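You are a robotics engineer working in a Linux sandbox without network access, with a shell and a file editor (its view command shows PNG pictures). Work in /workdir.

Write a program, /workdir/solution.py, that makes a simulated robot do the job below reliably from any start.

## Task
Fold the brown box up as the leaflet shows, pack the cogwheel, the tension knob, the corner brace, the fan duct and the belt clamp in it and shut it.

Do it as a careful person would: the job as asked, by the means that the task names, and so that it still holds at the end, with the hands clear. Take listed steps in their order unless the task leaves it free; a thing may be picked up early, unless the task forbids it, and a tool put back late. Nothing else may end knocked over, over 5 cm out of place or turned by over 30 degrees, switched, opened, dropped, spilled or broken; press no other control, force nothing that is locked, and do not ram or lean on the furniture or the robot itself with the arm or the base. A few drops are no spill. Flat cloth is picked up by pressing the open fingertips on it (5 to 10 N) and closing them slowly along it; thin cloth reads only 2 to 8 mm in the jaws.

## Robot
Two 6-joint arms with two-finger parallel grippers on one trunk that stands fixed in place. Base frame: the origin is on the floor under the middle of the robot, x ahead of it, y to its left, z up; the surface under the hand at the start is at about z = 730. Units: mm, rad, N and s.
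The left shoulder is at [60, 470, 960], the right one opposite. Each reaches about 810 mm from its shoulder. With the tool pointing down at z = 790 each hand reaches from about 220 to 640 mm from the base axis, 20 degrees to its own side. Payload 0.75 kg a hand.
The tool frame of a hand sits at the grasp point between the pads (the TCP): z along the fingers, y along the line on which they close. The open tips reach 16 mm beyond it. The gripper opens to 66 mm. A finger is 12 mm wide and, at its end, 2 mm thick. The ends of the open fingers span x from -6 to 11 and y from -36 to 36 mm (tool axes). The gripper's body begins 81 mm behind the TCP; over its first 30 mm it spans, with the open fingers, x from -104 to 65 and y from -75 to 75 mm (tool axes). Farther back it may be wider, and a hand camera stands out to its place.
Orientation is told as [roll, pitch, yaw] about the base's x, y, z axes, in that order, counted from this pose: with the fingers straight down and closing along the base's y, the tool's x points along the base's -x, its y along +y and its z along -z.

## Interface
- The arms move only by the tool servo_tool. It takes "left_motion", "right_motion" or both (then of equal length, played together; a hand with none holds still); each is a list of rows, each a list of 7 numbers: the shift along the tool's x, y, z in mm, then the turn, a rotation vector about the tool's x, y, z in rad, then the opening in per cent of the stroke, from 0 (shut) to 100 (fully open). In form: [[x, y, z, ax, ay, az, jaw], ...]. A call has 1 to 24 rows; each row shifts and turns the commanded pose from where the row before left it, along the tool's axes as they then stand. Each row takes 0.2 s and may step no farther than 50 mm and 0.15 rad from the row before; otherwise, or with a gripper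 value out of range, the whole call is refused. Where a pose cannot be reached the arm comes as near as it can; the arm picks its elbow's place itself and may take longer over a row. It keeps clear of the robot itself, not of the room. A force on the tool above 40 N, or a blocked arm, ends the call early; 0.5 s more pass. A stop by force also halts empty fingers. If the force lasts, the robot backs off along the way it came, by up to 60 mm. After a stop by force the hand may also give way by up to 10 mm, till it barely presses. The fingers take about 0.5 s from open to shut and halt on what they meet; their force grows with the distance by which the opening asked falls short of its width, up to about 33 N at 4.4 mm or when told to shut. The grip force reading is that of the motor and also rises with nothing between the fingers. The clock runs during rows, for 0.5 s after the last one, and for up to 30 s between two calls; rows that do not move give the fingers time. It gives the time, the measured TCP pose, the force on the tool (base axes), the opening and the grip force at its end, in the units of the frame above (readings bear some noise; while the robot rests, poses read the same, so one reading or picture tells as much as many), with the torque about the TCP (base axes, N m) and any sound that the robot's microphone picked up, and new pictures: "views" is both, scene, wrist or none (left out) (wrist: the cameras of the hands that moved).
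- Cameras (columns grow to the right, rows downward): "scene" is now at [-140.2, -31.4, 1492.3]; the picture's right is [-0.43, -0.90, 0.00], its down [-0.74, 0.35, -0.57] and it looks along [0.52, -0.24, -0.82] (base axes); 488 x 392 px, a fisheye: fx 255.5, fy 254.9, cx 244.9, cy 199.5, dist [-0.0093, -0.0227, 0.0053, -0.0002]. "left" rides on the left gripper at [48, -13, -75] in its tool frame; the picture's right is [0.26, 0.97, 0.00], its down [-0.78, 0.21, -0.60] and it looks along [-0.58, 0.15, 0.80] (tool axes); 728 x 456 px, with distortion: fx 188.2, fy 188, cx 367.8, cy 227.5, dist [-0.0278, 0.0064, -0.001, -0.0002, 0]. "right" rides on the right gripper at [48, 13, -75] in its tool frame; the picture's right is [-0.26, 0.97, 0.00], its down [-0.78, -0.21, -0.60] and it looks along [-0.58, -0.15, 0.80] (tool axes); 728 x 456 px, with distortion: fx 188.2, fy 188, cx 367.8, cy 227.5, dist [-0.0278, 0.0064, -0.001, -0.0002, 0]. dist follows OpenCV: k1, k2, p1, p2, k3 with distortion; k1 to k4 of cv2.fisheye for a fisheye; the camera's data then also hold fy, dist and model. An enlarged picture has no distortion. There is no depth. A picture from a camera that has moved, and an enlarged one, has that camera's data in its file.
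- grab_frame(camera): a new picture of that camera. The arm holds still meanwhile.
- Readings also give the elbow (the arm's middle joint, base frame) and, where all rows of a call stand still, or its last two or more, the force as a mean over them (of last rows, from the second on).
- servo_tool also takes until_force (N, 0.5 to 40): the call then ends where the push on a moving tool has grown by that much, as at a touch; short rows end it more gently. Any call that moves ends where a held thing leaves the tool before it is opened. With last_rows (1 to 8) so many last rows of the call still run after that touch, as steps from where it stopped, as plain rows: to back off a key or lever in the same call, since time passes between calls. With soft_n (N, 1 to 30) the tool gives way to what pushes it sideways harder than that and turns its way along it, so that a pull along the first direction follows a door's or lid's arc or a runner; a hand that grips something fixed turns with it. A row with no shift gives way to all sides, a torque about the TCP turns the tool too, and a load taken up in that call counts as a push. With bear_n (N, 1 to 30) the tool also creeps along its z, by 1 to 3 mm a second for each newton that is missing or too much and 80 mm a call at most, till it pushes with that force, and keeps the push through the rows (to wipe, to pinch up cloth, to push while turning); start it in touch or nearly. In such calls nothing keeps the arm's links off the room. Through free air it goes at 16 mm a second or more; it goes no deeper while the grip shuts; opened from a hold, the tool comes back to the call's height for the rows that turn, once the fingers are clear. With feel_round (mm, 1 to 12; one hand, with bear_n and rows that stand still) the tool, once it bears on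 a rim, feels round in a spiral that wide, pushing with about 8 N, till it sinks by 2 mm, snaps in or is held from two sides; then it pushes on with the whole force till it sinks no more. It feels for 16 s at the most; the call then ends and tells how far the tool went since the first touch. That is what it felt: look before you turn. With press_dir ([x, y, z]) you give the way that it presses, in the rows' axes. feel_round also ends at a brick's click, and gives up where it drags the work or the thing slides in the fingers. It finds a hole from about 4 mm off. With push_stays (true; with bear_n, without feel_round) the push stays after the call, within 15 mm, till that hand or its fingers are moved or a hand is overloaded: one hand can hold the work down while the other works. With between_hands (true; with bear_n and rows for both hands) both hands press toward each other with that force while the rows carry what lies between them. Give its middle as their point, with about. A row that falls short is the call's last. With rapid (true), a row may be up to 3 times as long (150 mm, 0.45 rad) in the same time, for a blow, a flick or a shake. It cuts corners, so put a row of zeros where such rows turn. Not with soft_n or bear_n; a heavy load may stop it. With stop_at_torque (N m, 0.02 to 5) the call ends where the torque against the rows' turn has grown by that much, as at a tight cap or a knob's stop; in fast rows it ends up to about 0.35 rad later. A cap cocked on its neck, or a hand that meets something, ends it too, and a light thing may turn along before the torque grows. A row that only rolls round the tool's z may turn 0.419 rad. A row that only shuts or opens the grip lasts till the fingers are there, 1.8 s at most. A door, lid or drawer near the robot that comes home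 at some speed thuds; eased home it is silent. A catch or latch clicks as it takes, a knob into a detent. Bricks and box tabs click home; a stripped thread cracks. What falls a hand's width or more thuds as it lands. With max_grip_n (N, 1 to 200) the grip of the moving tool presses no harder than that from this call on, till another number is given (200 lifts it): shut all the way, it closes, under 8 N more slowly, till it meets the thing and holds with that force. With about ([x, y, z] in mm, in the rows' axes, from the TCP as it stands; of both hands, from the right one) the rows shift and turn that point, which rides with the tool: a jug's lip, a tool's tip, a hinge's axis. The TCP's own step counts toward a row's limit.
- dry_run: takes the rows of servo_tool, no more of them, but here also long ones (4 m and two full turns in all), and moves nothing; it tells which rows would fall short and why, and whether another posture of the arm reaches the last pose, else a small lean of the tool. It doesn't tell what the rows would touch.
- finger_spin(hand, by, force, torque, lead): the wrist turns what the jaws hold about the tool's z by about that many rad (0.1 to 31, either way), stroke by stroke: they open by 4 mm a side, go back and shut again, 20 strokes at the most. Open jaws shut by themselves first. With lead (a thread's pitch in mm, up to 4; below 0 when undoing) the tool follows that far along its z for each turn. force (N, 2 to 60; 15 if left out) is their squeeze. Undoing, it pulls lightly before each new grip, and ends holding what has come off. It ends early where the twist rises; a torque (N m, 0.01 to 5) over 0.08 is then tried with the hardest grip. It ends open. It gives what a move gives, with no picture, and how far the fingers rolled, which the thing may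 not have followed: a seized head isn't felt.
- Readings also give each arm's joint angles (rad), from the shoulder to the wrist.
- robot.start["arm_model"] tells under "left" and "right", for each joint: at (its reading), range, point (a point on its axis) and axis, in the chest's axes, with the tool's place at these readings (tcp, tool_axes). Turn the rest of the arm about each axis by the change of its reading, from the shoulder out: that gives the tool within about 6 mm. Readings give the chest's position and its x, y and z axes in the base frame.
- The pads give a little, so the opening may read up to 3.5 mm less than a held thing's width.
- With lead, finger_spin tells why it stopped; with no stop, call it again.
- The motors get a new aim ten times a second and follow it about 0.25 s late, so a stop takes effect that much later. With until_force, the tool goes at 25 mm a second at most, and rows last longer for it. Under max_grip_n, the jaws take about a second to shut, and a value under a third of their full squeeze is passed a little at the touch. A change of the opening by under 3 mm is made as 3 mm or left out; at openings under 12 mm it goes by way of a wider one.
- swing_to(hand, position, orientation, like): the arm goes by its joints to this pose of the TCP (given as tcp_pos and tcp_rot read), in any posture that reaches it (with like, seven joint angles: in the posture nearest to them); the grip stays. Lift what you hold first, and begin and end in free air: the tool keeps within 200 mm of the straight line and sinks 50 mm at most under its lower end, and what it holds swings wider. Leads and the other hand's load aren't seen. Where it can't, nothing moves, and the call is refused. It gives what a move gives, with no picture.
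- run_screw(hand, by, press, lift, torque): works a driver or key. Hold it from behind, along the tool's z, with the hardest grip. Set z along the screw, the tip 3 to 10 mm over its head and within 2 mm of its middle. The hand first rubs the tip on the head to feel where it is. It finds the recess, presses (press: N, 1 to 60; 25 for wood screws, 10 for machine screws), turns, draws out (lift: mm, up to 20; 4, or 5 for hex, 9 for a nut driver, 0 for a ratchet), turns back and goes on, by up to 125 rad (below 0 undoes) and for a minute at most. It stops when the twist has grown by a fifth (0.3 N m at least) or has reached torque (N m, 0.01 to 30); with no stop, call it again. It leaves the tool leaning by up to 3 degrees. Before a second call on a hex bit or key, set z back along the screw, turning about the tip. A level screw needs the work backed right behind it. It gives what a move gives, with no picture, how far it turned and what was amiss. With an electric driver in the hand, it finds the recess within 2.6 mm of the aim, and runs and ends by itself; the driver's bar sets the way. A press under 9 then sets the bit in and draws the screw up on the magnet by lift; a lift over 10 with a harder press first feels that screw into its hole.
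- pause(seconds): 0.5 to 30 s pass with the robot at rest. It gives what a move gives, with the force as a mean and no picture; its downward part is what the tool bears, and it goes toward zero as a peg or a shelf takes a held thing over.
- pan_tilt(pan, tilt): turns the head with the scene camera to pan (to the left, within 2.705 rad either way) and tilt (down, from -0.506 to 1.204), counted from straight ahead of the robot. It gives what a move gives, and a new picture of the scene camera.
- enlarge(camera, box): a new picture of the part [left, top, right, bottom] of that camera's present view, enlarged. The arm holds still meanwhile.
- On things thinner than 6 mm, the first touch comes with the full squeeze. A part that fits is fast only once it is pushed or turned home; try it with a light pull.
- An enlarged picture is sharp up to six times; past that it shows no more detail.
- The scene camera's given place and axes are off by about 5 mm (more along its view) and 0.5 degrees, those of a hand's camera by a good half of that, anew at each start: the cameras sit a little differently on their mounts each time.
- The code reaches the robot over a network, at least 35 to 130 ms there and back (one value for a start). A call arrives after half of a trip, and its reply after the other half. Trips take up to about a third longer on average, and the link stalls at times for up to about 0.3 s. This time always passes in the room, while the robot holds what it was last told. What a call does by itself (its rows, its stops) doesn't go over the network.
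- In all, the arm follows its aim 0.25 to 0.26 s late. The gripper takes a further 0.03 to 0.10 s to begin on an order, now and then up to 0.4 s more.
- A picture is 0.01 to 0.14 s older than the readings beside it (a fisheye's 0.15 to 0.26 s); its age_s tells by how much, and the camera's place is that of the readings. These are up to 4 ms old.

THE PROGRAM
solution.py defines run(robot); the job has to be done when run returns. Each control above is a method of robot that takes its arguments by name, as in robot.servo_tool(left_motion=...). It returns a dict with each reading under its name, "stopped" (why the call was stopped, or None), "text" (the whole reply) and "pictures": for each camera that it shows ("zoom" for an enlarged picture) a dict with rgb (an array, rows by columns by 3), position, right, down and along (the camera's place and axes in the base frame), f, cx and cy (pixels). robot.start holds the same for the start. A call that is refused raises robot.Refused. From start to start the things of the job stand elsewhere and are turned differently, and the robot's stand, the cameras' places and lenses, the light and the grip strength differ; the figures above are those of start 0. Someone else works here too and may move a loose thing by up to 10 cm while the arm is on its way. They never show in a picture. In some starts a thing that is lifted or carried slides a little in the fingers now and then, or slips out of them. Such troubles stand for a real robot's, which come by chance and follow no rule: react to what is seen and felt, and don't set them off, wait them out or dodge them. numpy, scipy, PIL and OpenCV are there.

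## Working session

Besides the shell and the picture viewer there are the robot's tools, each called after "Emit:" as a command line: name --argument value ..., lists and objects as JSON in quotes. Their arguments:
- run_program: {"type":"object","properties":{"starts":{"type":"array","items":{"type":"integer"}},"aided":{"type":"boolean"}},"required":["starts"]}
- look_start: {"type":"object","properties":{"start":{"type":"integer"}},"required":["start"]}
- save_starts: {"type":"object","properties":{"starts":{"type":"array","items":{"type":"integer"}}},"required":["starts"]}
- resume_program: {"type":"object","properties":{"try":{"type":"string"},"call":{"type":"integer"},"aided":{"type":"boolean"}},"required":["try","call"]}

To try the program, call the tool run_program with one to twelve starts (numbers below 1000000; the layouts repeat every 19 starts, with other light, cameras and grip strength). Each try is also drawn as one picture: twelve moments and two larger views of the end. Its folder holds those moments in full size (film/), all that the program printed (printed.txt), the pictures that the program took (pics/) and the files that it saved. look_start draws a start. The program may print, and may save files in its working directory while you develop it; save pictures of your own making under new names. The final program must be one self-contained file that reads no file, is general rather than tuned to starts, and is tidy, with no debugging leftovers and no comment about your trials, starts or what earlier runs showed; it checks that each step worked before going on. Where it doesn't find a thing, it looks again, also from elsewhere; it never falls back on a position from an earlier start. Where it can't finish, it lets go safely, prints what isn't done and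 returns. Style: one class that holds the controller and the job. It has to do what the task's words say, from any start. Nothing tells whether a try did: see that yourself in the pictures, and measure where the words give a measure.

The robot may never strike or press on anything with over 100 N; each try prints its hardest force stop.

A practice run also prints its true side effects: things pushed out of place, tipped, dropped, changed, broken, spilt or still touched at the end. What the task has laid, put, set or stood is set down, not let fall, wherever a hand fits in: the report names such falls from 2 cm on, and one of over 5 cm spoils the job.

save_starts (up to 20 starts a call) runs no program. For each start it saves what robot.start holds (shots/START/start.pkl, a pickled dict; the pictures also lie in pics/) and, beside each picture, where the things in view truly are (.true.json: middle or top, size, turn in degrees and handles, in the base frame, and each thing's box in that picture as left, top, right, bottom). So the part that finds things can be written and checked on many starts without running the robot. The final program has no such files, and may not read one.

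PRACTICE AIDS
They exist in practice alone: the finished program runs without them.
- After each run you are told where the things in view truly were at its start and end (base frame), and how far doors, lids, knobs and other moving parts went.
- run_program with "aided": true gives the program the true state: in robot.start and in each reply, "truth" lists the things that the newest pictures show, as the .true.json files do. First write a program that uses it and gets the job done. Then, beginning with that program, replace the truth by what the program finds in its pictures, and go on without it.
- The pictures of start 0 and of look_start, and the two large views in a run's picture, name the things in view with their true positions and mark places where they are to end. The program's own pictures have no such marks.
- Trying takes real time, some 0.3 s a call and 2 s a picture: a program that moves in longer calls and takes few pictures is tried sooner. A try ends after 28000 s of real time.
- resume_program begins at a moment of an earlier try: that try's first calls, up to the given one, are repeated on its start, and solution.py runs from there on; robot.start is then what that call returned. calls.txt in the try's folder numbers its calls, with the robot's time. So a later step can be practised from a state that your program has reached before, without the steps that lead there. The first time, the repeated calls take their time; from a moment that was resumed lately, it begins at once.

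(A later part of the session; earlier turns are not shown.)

Emit:
run_program --starts '[0]' --aided true

```text
start 0: the program crashed; ended at 29 s after 34 calls; force stops 0; side effects: none; picture: runs/074_start0/film.png
truly, at the start (base frame, mm): brown box middle [358.0, -155.0, 731.0], turned 151.0 degrees; cogwheel middle [254.0, 258.0, 738.0], turned 2.0 degrees; brown box inside top [357.0, -156.0, 733.0], turned 151.0 degrees; tension knob middle [465.0, 136.0, 738.0], turned -57.0 degrees; corner brace middle [232.0, 28.0, 739.0], turned 146.0 degrees; fan duct middle [393.0, 99.0, 738.0], turned 47.0 degrees; belt clamp middle [322.0, 87.0, 738.0], turned 38.0 degrees; brown box right side middle [263.0, -101.0, 731.0], turned to -0.0 degrees (shut 90.0, open 0.0); brown box right front ear middle [316.0, -8.0, 731.0], turned to -0.0 degrees (shut 90.0, open 0.0); top bearing middle [275.0, 310.0, 735.0], turned -90.0 degrees; bed spacer middle [340.0, 325.0, 738.0], turned -90.0 degrees; brown box right back ear middle [212.0, -191.0, 731.0], turned to 0.0 degrees (shut 90.0, open 0.0); brown box front wall middle [409.0, -64.0, 731.0], turned to -0.0 degrees (shut 90.0, open 0.0); hand knob middle [215.0, 310.0, 739.0], turned -90.0 degrees; brown box wall top middle [422.0, -41.0, 731.0], turned to -0.0 degrees (shut 90.0, open 0.0); brown box inner wall middle [434.0, -19.0, 731.0], turned to -0.0 degrees (shut 90.0, open 0.0)
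truly, at the end (base frame, mm): brown box middle [358.0, -155.0, 731.0], turned 151.0 degrees; cogwheel middle [254.0, 258.0, 738.0], turned 2.0 degrees; brown box inside top [357.0, -156.0, 733.0], turned 151.0 degrees; tension knob middle [465.0, 136.0, 738.0], turned -57.0 degrees; corner brace middle [232.0, 28.0, 739.0], turned 146.0 degrees; fan duct middle [393.0, 99.0, 738.0], turned 47.0 degrees; belt clamp middle [322.0, 87.0, 738.0], turned 38.0 degrees; brown box inner wall middle [434.0, -19.0, 731.0], turned to -0.0 degrees (shut 90.0, open 0.0); brown box wall top middle [422.0, -41.0, 731.0], turned to -0.0 degrees (shut 90.0, open 0.0); brown box front wall middle [409.0, -64.0, 731.0], turned to -0.0 degrees (shut 90.0, open 0.0); brown box right front ear middle [316.0, -8.0, 731.0], turned to -0.0 degrees (shut 90.0, open 0.0); brown box left front ear middle [505.0, -115.0, 731.0], turned to -0.0 degrees (shut 90.0, open 0.0); brown box right side middle [263.0, -101.0, 731.0], turned to -0.0 degrees (shut 90.0, open 0.0); brown box left side middle [453.0, -208.0, 731.0], turned to 0.0 degrees (shut 90.0, open 0.0); box leaflet middle [629.0, -138.0, 863.0], turned -92.0 degrees; brown box left lid wing middle [343.0, -383.0, 731.0], turned to 0.0 degrees (shut 90.0, open 0.0)
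truly, parts that move: brown box right side turns from 90 (shut) to 0 (open) degrees: -0 at the start, -0 to -0 on the way, -0 at the end; brown box right front ear turns from 90 (shut) to 0 (open) degrees: -0 at the start, -0 to -0 on the way, -0 at the end; brown box right back ear turns from 90 (shut) to 0 (open) degrees: 0 at the start, 0 to 0 on the way, 0 at the end; brown box front wall turns from 90 (shut) to 0 (open) degrees: -0 at the start, -0 to -0 on the way, -0 at the end; brown box wall top turns from 90 (shut) to 0 (open) degrees: -0 at the start, -0 to -0 on the way, -0 at the end; brown box inner wall turns from 90 (shut) to 0 (open) degrees: -0 at the start, -0 to -0 on the way, -0 at the end; brown box left lid wing turns from 90 (shut) to 0 (open) degrees: 0 at the start, 0 to 0 on the way, 0 at the end; brown box lid turns from 90 (shut) to 0 (open) degrees: -0 at the start, -0 to -0 on the way, -0 at the end
Traceback (most recent call last):
  File "solution.py", line 1691, in run
    print('left x',L[:3,0].round(1),'tilt',ltilt); d.swing('left',d.joints_for('left',L))
                                                   ~~~~~~~^^^^^^^^^^^^^^^^^^^^^^^^^^^^^^^
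  File "solution.py", line 488, in swing
    self.way[hand] = np.clip((q - self.joints(hand)) / 0.01, -1, 1)
                              ~~^~~~~~~~~~~~~~~~~~~
TypeError: unsupported operand type(s) for -: 'NoneType' and 'float'
```

```bash
cd /workdir; cat runs/074_start0/log.txt | cut -c1-400 | head -80
```

```text
left x [1. 0. 0.] tilt 0
every row is in reach
A30 z74 []
right hand would fall short: row 1, 2, 3, 4, 5, 6, 7, 8, 9, 10, 11, 12, 13 (row 1: the arm would meet the robot's body; short by 10.0 mm and 0.0 rad; another posture of the arm reaches the last pose)
A30 z54 [(-140, 'body')]
A45 z74 [(-140, 'body')]
A45 z54 [(-140, 'body')]
A30b z74 []
A30b z54 [(-140, 'body')]
B0 z74 [(-40, 'other arm')]
B0 z54 [(-30, 'other arm')]
B15 z74 []
B15 z54 []
B25 z74 []
B25 z54 []
B15b z74 []
B15b z54 []
C15 z74 [(-140, 'body')]
C15 z54 [(-140, 'body')]
C30 z74 [(-140, 'body')]
C30 z54 [(-140, 'body')]
D z74 [(-140, 'body')]
D z54 [(-140, 'body')]
left x [ 1.   0.  -0.2] tilt 12
```

```bash
cd /workdir; wc -l src/*.py; cat src/ctl.py; cat src/roll.py; cat src/lid.py
```

```text
    53 src/base.py
   205 src/ctl.py
    67 src/dev.py
   104 src/dev2.py
    28 src/e1.py
    40 src/e2.py
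    69 src/find.py
    53 src/fit0.py
   152 src/fold.py
   334 src/head.py
   120 src/job.py
    20 src/lev.py
    50 src/lid.py
    51 src/look.py
    85 src/match.py
   172 src/parts.py
   131 src/roll.py
   189 src/see.py
    33 src/vis.py
    19 src/x1.py
     9 src/x10.py
     5 src/x11.py
     9 src/x12.py
     8 src/x13.py
    35 src/x14.py
    17 src/x15.py
    12 src/x16.py
    33 src/x17.py
     5 src/x18.py
    14 src/x19.py
    21 src/x2.py
     8 src/x20.py
     3 src/x21.py
     4 src/x22.py
     7 src/x23.py
     4 src/x24.py
     2 src/x25.py
    11 src/x26.py
    10 src/x27.py
     6 src/x28.py
     8 src/x29.py
    23 src/x3.py
    10 src/x30.py
    23 src/x31.py
    21 src/x4.py
    18 src/x5.py
    28 src/x6.py
    17 src/x7.py
     7 src/x8.py
     8 src/x9.py
    33 src/y1.py
  2394 total

class BoxPacker:
    """The controller of both arms and the job."""

    def __init__(self, robot):
        self.robot = robot
        self.now = robot.start
        self.rng = np.random.default_rng(0)
        self.errors = {h: np.zeros(18) for h in HANDS}     # joint zeros, camera mount, arm mount
        self.scene_error = np.eye(4)
        self.aim = {h: self.joints(h) for h in HANDS}      # joint readings wanted
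        self.sent = {}                                     # tool poses commanded
        self.unsure = set()                                # hands whose command a stop has reset
        self.way = {h: np.zeros(6) for h in HANDS}         # the way each joint last moved, -1 to 1
        self.gap = {h: STROKE for h in HANDS}
        self.grip = {h: 200 for h in HANDS}
        self.push = {h: np.zeros(3) for h in HANDS}        # the force that each fingertip is to exert
        self.plain = dict(robot.start["pictures"])         # an unenlarged picture of each camera
        self.in_tool = {h: self.camera_in_tool(h, self.plain[h]) for h in HANDS}
        self.clicks = 0
        self.box = np.eye(4)
        self.angles = dict.fromkeys(PANELS, 0.0)
        self.parts = {}                                    # name: (pose, grips)
        self.stowed = {}                                   # name: where the part lies in the box
        self.clutter = np.zeros((0, 3))                    # (x, y, colour) of all that lies on the table
        self.others = np.zeros((0, 3))                     # the same of the things that aren't part of the job

    # ---- the arms

    def joints(self, hand):
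        return np.array(self.now[hand + "_joint angles"], float)[[0, 1, 3, 4, 5, 6]]

    def mount(self, hand):
        e = self.errors[hand]
        return frame(p=e[12:15]) @ about(shoulder(hand), e[15:])

    def pose_at(self, hand, q):
        """Where the tool truly is at these joint readings."""
        return self.mount(hand) @ chain(hand, q + self.errors[hand][:6])[0]

    def pose(self, hand):
        return self.pose_at(hand, self.joints(hand))

    def joints_for(self, hand, T, like=vec(0, 0, 0, 0, 1, 0)):
        """The joint readings at which the tool truly is at T, or None if the arm can't get there."""
        zeros = self.errors[hand][:6]
        q = solve_joints(hand, np.linalg.inv(self.mount(hand)) @ T, like)
        if q is None or (q - zeros < JOINT_LOW + 0.03).any() or (q - zeros > JOINT_HIGH - 0.03).any():
            return None
        return q - zeros

    def command(self, hand, q, way):
        """The pose to ask for so that the soft joints, moving that way, come to rest at q."""
        load = gravity(hand, q)
        sag = vec(0, 0.005 + 0.0028 * load[1], 0.005, 0.0115 * load[3] - 0.001, 0.0128 * load[4], 0)
        friction = vec(0.0025, 0.0087 + 0.0014 * abs(load[1]), 0.0076, 0.0015, 0.002, 0.0025)
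        return chain(hand, q - sag + way * friction)[0]

    def strained(self, hand, q, push):
        """The joint angles to aim for so that the fingertips, held at q, exert that force."""
        T, axes, at = chain(hand, q)
        return q + np.cross(axes, apply(T, Z * TIP) - at) @ push / 1000 / JOINT_STIFFNESS

    def swing(self, hand, q):
        """Goes to q through free air; this also tells for certain what pose is commanded."""
        self.way[hand] = np.clip((q - self.joints(hand)) / 0.01, -1, 1)
        T = self.command(hand, q, self.way[hand])
        angles = Rotation.from_matrix(T[:3, :3] @ DOWN).as_euler("xyz")
        self.now = self.robot.swing_to(hand=hand, position=T[:3, 3].tolist(), orientation=angles.tolist(),
                                       like=np.insert(q, 2, 0).tolist())
        self.aim[hand], self.sent[hand], self.push[hand] = q, T, np.zeros(3)
        self.unsure.discard(hand)

    def play(self, tracks, grip=200, **options):
        """Plays {hand: [(joints, gap, push), ...]}, one entry for each 0.2 s, squeezing with `grip` N at most."""
        if any(self.grip[h] != grip for h in tracks):
            options["max_grip_n"] = grip
            self.grip.update(dict.fromkeys(tracks, grip))
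        count = max(map(len, tracks.values()))
        rows = {h: [] for h in tracks}
        for i in range(count):
            steps, parts = {}, 1
            for h, track in tracks.items():
                q, gap, push = track[min(i, len(track) - 1)]
                goal = self.strained(h, q, push)
                self.way[h] = np.clip(self.way[h] + (goal - self.strained(h, self.aim[h], self.push[h])) / 0.002, -1, 1)
                T = self.command(h, goal, self.way[h] * max(0, 1 - np.linalg.norm(push) / 10))
                step = np.linalg.inv(self.sent[h]) @ T
                parts = max(parts, int(np.linalg.norm(step[:3, 3]) / 49) + 1,
                            int(np.linalg.norm(rotvec(step[:3, :3])) / 0.148) + 1)
                steps[h] = step
                self.aim[h], self.sent[h], self.gap[h], self.push[h] = q, T, gap, push
            for h, step in steps.items():
                for k in range(parts):
                    part = np.linalg.inv(blend(np.eye(4), step, k / parts)) @ blend(np.eye(4), step, (k + 1) / parts)
                    rows[h].append([*part[:3, 3].tolist(), *rotvec(part[:3, :3]).tolist(),
                                    float(np.clip(100 * self.gap[h] / STROKE, 0, 100))])
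        total = len(next(iter(rows.values())))
        for first in range(0, total, 24):
            self.now = self.robot.servo_tool(**{h + "_motion": r[first:first + 24] for h, r in rows.items()}, **options)
            self.clicks += self.now["text"].partition("heard:")[2].partition("\n")[0].count("click")
            if self.now["stopped"] or "out of reach" in self.now["text"]:
                for h in HANDS:
                    self.aim[h], self.way[h], self.push[h] = self.joints(h), np.zeros(6), np.zeros(3)
                    self.sent[h] = self.command(h, self.aim[h], self.way[h])
                    self.unsure.add(h)
                raise Stopped(self.now["stopped"] or "out of reach")
            if any(self.push[h].any() and (self.pose_at(h, self.aim[h]) - self.pose(h))[2, 3] > 8 for h in HANDS if h not in tracks):
                raise Stopped("the box has slid from under the hand that held it")

    def track(self, hand, waypoints, speed):
        """Joint steps along straight lines through [(pose, gap[, push]), ...] at `speed` mm/s."""
        q, gap, push = self.aim[hand], self.gap[hand], self.push[hand]
        T, steps = self.pose_at(hand, q), []
        for goal, new_gap, *force in waypoints:
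            new_gap, new_push = gap if new_gap is None else new_gap, force[0] if force else np.zeros(3)
            length = max(np.linalg.norm(goal[:3, 3] - T[:3, 3]), abs(new_gap - gap) / 2,
                         np.linalg.norm(new_push - push) * speed / 40,
                         np.linalg.norm(rotvec(T[:3, :3].T @ goal[:3, :3])) * max(80, speed * 1.5))
            n = max(1, int(np.ceil(length / (0.2 * speed) - 0.05)))
            for i in range(1, n + 1):
                last, q = q, self.joints_for(hand, blend(T, goal, i / n), q)
                if q is None:
                    raise Stopped(f"the {hand} arm does not reach")
                parts = int(abs(q - last).max() / 0.2) + 1
                steps += [(last + (q - last) * k / parts, new_gap and gap + (new_gap - gap) * i / n, push + (new_push - push) * i / n)
                          for k in range(1, parts + 1)]
            T, gap, push = goal, new_gap, new_push
        return steps

    def move(self, hand, waypoints, speed=150, rest=0, **options):
        steps = self.track(hand, waypoints, speed)
        self.play({hand: steps + steps[-1:] * rest}, **options)

    def travel(self, hand, T, gap=None, **options):
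        """Goes to T by turning the joints evenly."""
        if hand in self.unsure:
            with suppress(self.robot.Refused):
                self.swing(hand, self.aim[hand])
        start, goal = self.aim[hand], self.joints_for(hand, T)
        if goal is None:
            raise Stopped(f"the {hand} arm does not reach")
        poses = [chain(hand, start + (goal - start) * s)[0] for s in np.linspace(0, 1, 9)]
        n = int(8 * max(max(np.linalg.norm(a[:3, 3] - b[:3, 3]) / 42, np.linalg.norm(rotvec(a[:3, :3].T @ b[:3, :3])) / 0.135)
                        for a, b in zip(poses, poses[1:]))) + 1
        gap = self.gap[hand] if gap is None else gap
        self.play({hand: [(start + (goal - start) * min(i / n, 1), gap, np.zeros(3)) for i in range(1, n + 2)]}, **options)
        if np.linalg.norm((self.pose(hand) - T)[:3, 3]) > 9:
            self.swing(hand, goal)

    def park_pose(self, hand):
        return frame(DOWN, (330, -400 * SIDE[hand], 1030))

    def park(self, hands=HANDS):
        """Lifts the hands clear of the box and takes them out of the scene camera's view."""
        for hand in hands:
            T = self.pose_at(hand, self.aim[hand])
            if np.linalg.norm(T[:3, 3] - self.park_pose(hand)[:3, 3]) > 40:
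                for height in np.arange(TABLE + 110 - T[2, 3], 10, -20):
                    if self.joints_for(hand, raised(T, height)) is not None:
                        self.move(hand, [(raised(T, height), None)])
                        break
                self.travel(hand, self.park_pose(hand), STROKE)

    def strain_of(self, hand, poses, wrist=0.4, floor=8):
        """How awkward a path is for the arm: near its limits or a straight wrist, near the table or what stands round it."""
        q, cost = vec(0, 0, 0, 0, 1, 0), 0
        for T in poses:
            last, q = q, self.joints_for(hand, T, q)
            if q is None or (T is not poses[0] and abs(q - last).max() > 2.2):
                return np.inf
            x, _, z = apply(T, HAND_HULL).T
            joints = 8 * max(wrist - q[4], 0) + 8 * max(0.6 - q[2], 0) + 4 * max(abs(q[5]) - 2.5, 0) + 0.03 * abs(q[5])
            room = max(np.minimum(PLATE_EDGE - x, PLATE_TOP - z).max(), TABLE + floor - z.min(), 0)
            leaflet = max((x - 0.7 * (z - TABLE)).max() - LEAFLET_FOOT, 0)
            cost = max(cost, joints + 0.2 * room + 0.003 * leaflet)
        return cost

    def easiest(self, hand, path, tilts=(0, 10, -10, 20, -20, 30, -30), wrist=0.4):
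        """The style (half roll of the hand, tilt about its closing line) in which path(style) suits the arm best."""
        styles = [(flip, tilt * DEG) for tilt in tilts for flip in (1, -1)]
        costs = [self.strain_of(hand, path(style), wrist) + abs(style[1]) for style in styles]
        if min(costs) == np.inf:
            raise Stopped(f"the {hand} arm does not reach")
        return styles[np.argmin(costs)]

    def back_off(self, hand):
        """Lets go of whatever the fingers hold and draws them out."""
        self.gap[hand] = gap = min(max(self.now[hand + "_width"] + 6, 16), STROKE)
        T = self.pose(hand)
        for _ in range(3):
            with suppress(Stopped, self.robot.Refused):
                self.move(hand, [(T @ frame(p=(0, 0, -6)), gap), (frame(p=(0, 0, 35)) @ T @ frame(p=(0, 0, -30)), gap)], 80)
                return

    def attempt(self, step, *args):
        """Runs a step and tells whether it ran to its end; if not, the hands let go."""
        try:
            step(*args)
            return True
        except (Stopped, self.robot.Refused):
            for hand in HANDS:
                if self.pose(hand)[2, 3] < TABLE + 250:
                    self.back_off(hand)
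            return False

    def shift(self, goal):
        """Slides the box to `goal` by its far side wall."""
        hand, push = "right", -3 * Z

        def at(s, style, x=86.5):
            return blend(self.box, goal, s) @ tool_pose(vec(x, 0, 27), -Z, X, style)

        style = self.easiest(hand, lambda style: [at(s, style) for s in (0, 0.5, 1)])
        T, end = at(0, style), at(1, style)
        self.travel(hand, raised(at(0, style, 92), 60), 50)
        self.move(hand, [(at(0, style, 92), 50)], 80, rest=1)
        self.move(hand, [(T, 24), (T, 0), (T, 0), (T, 0), (T, 0, push)], 40)
        self.move(hand, [(at(s, style), 0, push) for s in np.linspace(0, 1, 5)[1:]], 60, rest=1)
        self.box = goal
        self.move(hand, [(end, 30), (end, 30), (raised(end, 60), 30)], 100)

    def in_box(self, y, z, lean, style=(1, 0), x=0):
        """A pose over the box, closing across it and leaning toward its front."""
        return self.box @ tool_pose(vec(x, y, z), vec(0, -np.sin(lean), -np.cos(lean)), X, style)

    def pin(self, hand, T, gap, force):
        """Sets the fingertips down at T and leaves them pressing."""
        self.travel(hand, raised(T, 70), gap)
        self.move(hand, [(raised(T, 8), gap)], 100)
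        self.move(hand, [(T, gap), (T, gap, -force * Z)], 30, rest=3)

    def unpin(self, hand):
        T = self.pose_at(hand, self.aim[hand])
        self.move(hand, [(T, None), (T @ frame(p=-70 * Z), None)], 100)

    def press(self, y, z, force):
        """Presses on the box from above with both fingertips, wide apart."""
        style = self.easiest("right", lambda style: [self.in_box(y, z + up, 0, style) for up in (0, 70)], tilts=(0, 10, -10, 20, -20))
        self.pin("right", self.in_box(y, z, 0, style), 60, force)
        self.unpin("right")

    def front_crease(self):
        return self.box @ frame(np.array([Y, -X, Z]).T, (0, 81.5, 0))

    @staticmethod
    def on_inner(front, fold, y):
        """(x, z) from the front crease of a point on the inner wall's outer face."""
        return apply(panel_frames(front_angles(front, fold))["inner"], (0, y, 0))[1:] - (81.5, 0)

    def lift_front(self):
        """Gets a finger under the raised edge of the inner wall and bends the front wall up with it."""
        hand, crease, gap = "left", self.front_crease(), 56
        edge = self.on_inner(self.angle("front"), self.angle("inner"), 176)
        arc = [self.on_inner(a * DEG, 22 * DEG, 156) for a in np.linspace(25, 92, 8)]
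        style = self.easiest(hand, lambda style: [self.astride(crease, tip, -40 * DEG, gap, style) for tip in (edge, arc[4], arc[-1])])

        def at(tip):
            return self.astride(crease, tip, -40 * DEG, gap, style), gap

        self.pin("right", self.in_box(-40, CARD, -0.5), 8, 24)
        self.travel(hand, *at((edge[0] + 15, 60)))
        self.move(hand, [at((edge[0] + 10, 8))], rest=1)
        self.move(hand, [at((edge[0] + 8, 1.5)) + (-3 * Z,), at((edge[0] - 0.8 * edge[1] - 2, 1.5))], 25, rest=1)
        self.move(hand, [at((edge[0] - 17, max(22, edge[1] + 5)))], 30)
        self.move(hand, [at(tip) for tip in arc if tip[1] > edge[1]], 40)
        self.now = self.robot.pause(seconds=4)
        self.move(hand, [at(arc[5]), at(arc[3]), at((90, 70)), at((100, 120))], 60)
        self.unpin("right")

    def follow(self, hand, waypoints, speed=30):
        """Goes through [(pose, gap, push), ...] against a resistance, aiming the farther ahead the more the tool trails."""
        ahead = np.zeros(3)
        for T, gap, push in waypoints:
            for _ in range(3):
                self.move(hand, [(frame(p=ahead) @ T, gap, push)], speed, rest=1)
                missing = apply(T - self.pose(hand), Z * TIP)
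                ahead = np.clip(ahead + 0.7 * missing, -9, 9)
                if np.linalg.norm(missing) < 3:
                    break
        return ahead

    def sweep_inner(self):
        """Sweeps the inner wall over the top of the front wall and squeezes the two together; gives the hand's pose."""
        hand, crease = "left", self.front_crease() @ frame(p=-57 * Y)
        start, fold = self.angle("front"), self.angle("inner")

        def at(front, fold, style):
            y = np.interp(fold / DEG, (100, 150), (157, 168))
            tip = self.on_inner(front, fold, y) + (2 * max(np.cos(fold), 0), 0)
            outer = self.on_inner(front, 0, 126.6)[0] + np.interp(fold / DEG, (120, 150), (9, 4))
            lean = np.interp((front + fold) / DEG, (90, 180, 244), (-35, -15, -3)) * DEG
            gap = np.clip((outer - tip[0]) / np.cos(lean), 14, 62)
            push = -230 / (y - 128) * (np.sin(fold) * Z + max(np.cos(fold), 0) * crease[:3, 0])
            return self.astride(crease, tip + gap * vec(np.cos(lean), np.sin(lean)), lean, gap, style), gap, push

        def pinched(z, style):
            return self.astride(crease, (1.5, z), 0, 10, style)

        rise = [(a, fold) for a in np.linspace(start, np.pi / 2, 4)]
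        over = [(np.pi / 2, b) for b in np.linspace(fold, 152 * DEG, 9)[1:]]
        style = self.easiest(hand, lambda style: [at(*a, style)[0] for a in rise[::3] + over[1::3]] + [pinched(6, style)], tilts=(0,))
        first, gap, _ = at(start - 16 * DEG, fold, style)
        self.travel(hand, frame(p=15 * crease[:3, 0] + 45 * Z) @ first, gap)
        self.move(hand, [(first, gap)], 80)
        self.move(hand, [at(*a, style)[:2] for a in rise], 40)
        lower = self.follow(hand, [at(*a, style) for a in over])[2]
        for z in (12, 9, 6):
            self.move(hand, [(pinched(z + lower, style), 0, -6 * Z)], 25, rest=4)
            if self.now[hand + "_width"] < 11:
                return pinched(z, style)
        raise Stopped("the inner wall does not close")

    def roll_front(self):
        """Rolls the inner wall down with the left hand; unless its tabs click, the right presses on the wall beside it.

        Till then the right holds the far side upright, which keeps the box in place and stops the front wall."""
        side = self.in_box(-38, 24, -35 * DEG, x=86.5)
        self.travel("right", raised(side, 60), 40)
        self.move("right", [(side, 40)], 80, rest=1)
        self.move("right", [(side, 0), (side, 0), (side, 0), (side, 0, -10 * Z)], 40)
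        wall = self.sweep_inner()
        self.move("left", [(wall, 0, -16 * Z)], 40, rest=2, grip=11)
        self.move("right", [(side, 0), (side, 30), (side, 30), (raised(side, 70), 30)], 100)
        if self.clicks < 2:
            y = apply(np.linalg.inv(self.box) @ self.pose("left"), (0, 0, -20))[1] - 2
            top = self.box @ tool_pose(vec(-50, y, 49), -Z, Y, (1, -30 * DEG))
            aside = frame(p=70 * Z - 110 * self.box[:3, 1]) @ top
            self.travel("right", aside, 0)
            self.move("right", [(raised(top, 35), 0), (raised(top, 10), 0)], 80)
            for force in (0, 10, 18, 24, 29, 34):
                if self.clicks < 2:
                    self.move("right", [(top, 0, -force * Z)], 20, rest=2)
            self.move("right", [(top, 0), (raised(top, 25), 0), (aside, 0)], 80)
        self.move("left", [(wall, 24, -8 * Z)], 20, rest=2)
        self.move("left", [(wall, 24), (raised(wall, 65), 24)], 80)

    def raise_back(self):
        """Swings the back wall and the lid up as one, by the far wing, while the left fingers hold the floor down."""
        hand, start, lid, slant = "right", self.angle("back"), self.angle("lid"), 55 * DEG

        def at(s):
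            return (self.panel("lid", back=start + s * (95 * DEG - start), lid=lid - s * (15 * DEG + lid))
                    @ tool_pose(vec(82, -180, 16), vec(0, np.cos(slant), -np.sin(slant)), X, (-1, 0)))

        self.park(["right"])
        self.pin("left", self.in_box(0, CARD, 20 * DEG, (-1, 0), x=-45), 8, 22)
        self.travel(hand, at(0) @ frame(p=-55 * Z), 30)
        self.move(hand, [(at(0), 30), (at(0), 0)], 80, rest=3)
        self.move(hand, [(at(s), 0) for s in np.linspace(0, 1, 9)[1:]], 60)
        self.now = self.robot.pause(seconds=10)
        self.move(hand, [(at(0.8), 0), (at(0.6), 0), (at(0.6), 30), (at(0.6), 30), (at(0.6) @ frame(p=-55 * Z), 30)], 80)
        self.unpin("left")

    def behind_lid(self, tips):
        """Waypoints for the right fingertips, wide apart and pointing at the box from behind, at these (y, z)."""
        return [(self.in_box(y, z, -40 * DEG), 50) for y, z in tips]

    def stroke_lid(self, *places):
        """The same on the lid, for (its angle, how far along it, how far outside it) with the back wall upright."""
        return self.behind_lid([on_lid(90 * DEG, angle * DEG, y, clear) for angle, y, clear in places])

    def close_lid(self):
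        """Pushes the back wall up from low down, strokes the lid over and presses it shut.

        The left fingertips hold the box by its front wall, where they also lead the flap in;
        they keep sliding to and fro meanwhile, so that its edge can't stick to them."""
        self.park(["right"])
        wall = self.in_box(77, 50, 28 * DEG, (-1, 0))
        self.pin("left", wall, 50, 22)
        behind = min(on_lid(self.angle("back"), self.angle("lid"), -279)[0], -127) - 55
        rising = [(-150, 10), (-134, 31), (-119, 47), (-100, 56), (-86, 60)]
        self.travel("right", *self.behind_lid([(behind, 160)])[0])
        self.move("right", self.behind_lid([(behind, 10)]), 100)
        self.move("right", self.behind_lid(rising), 45)
        self.move("right", self.behind_lid([rising[-1]]), rest=10)
        self.move("right", self.stroke_lid((12, -195, 8), (28, -195, 7), (47, -195, 6)), 45)
        self.move("left", [(wall, 50, -15 * Z)])
        steps = self.track("right", self.stroke_lid((60, -204, 5), (72, -217, 4), (83, -230, 3)), 14)
        sliding = [(self.aim["left"], (40, 20, 40, 60)[k % 4], self.push["left"]) for k in range(len(steps))]
        self.play({"right": steps, "left": sliding})
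        self.unpin("left")
        (T, gap), = self.stroke_lid((91, -240, 2))
        self.follow("right", [(T, gap, -4 * Z)])
        self.now = self.robot.pause(seconds=20)
        self.unpin("right")
```

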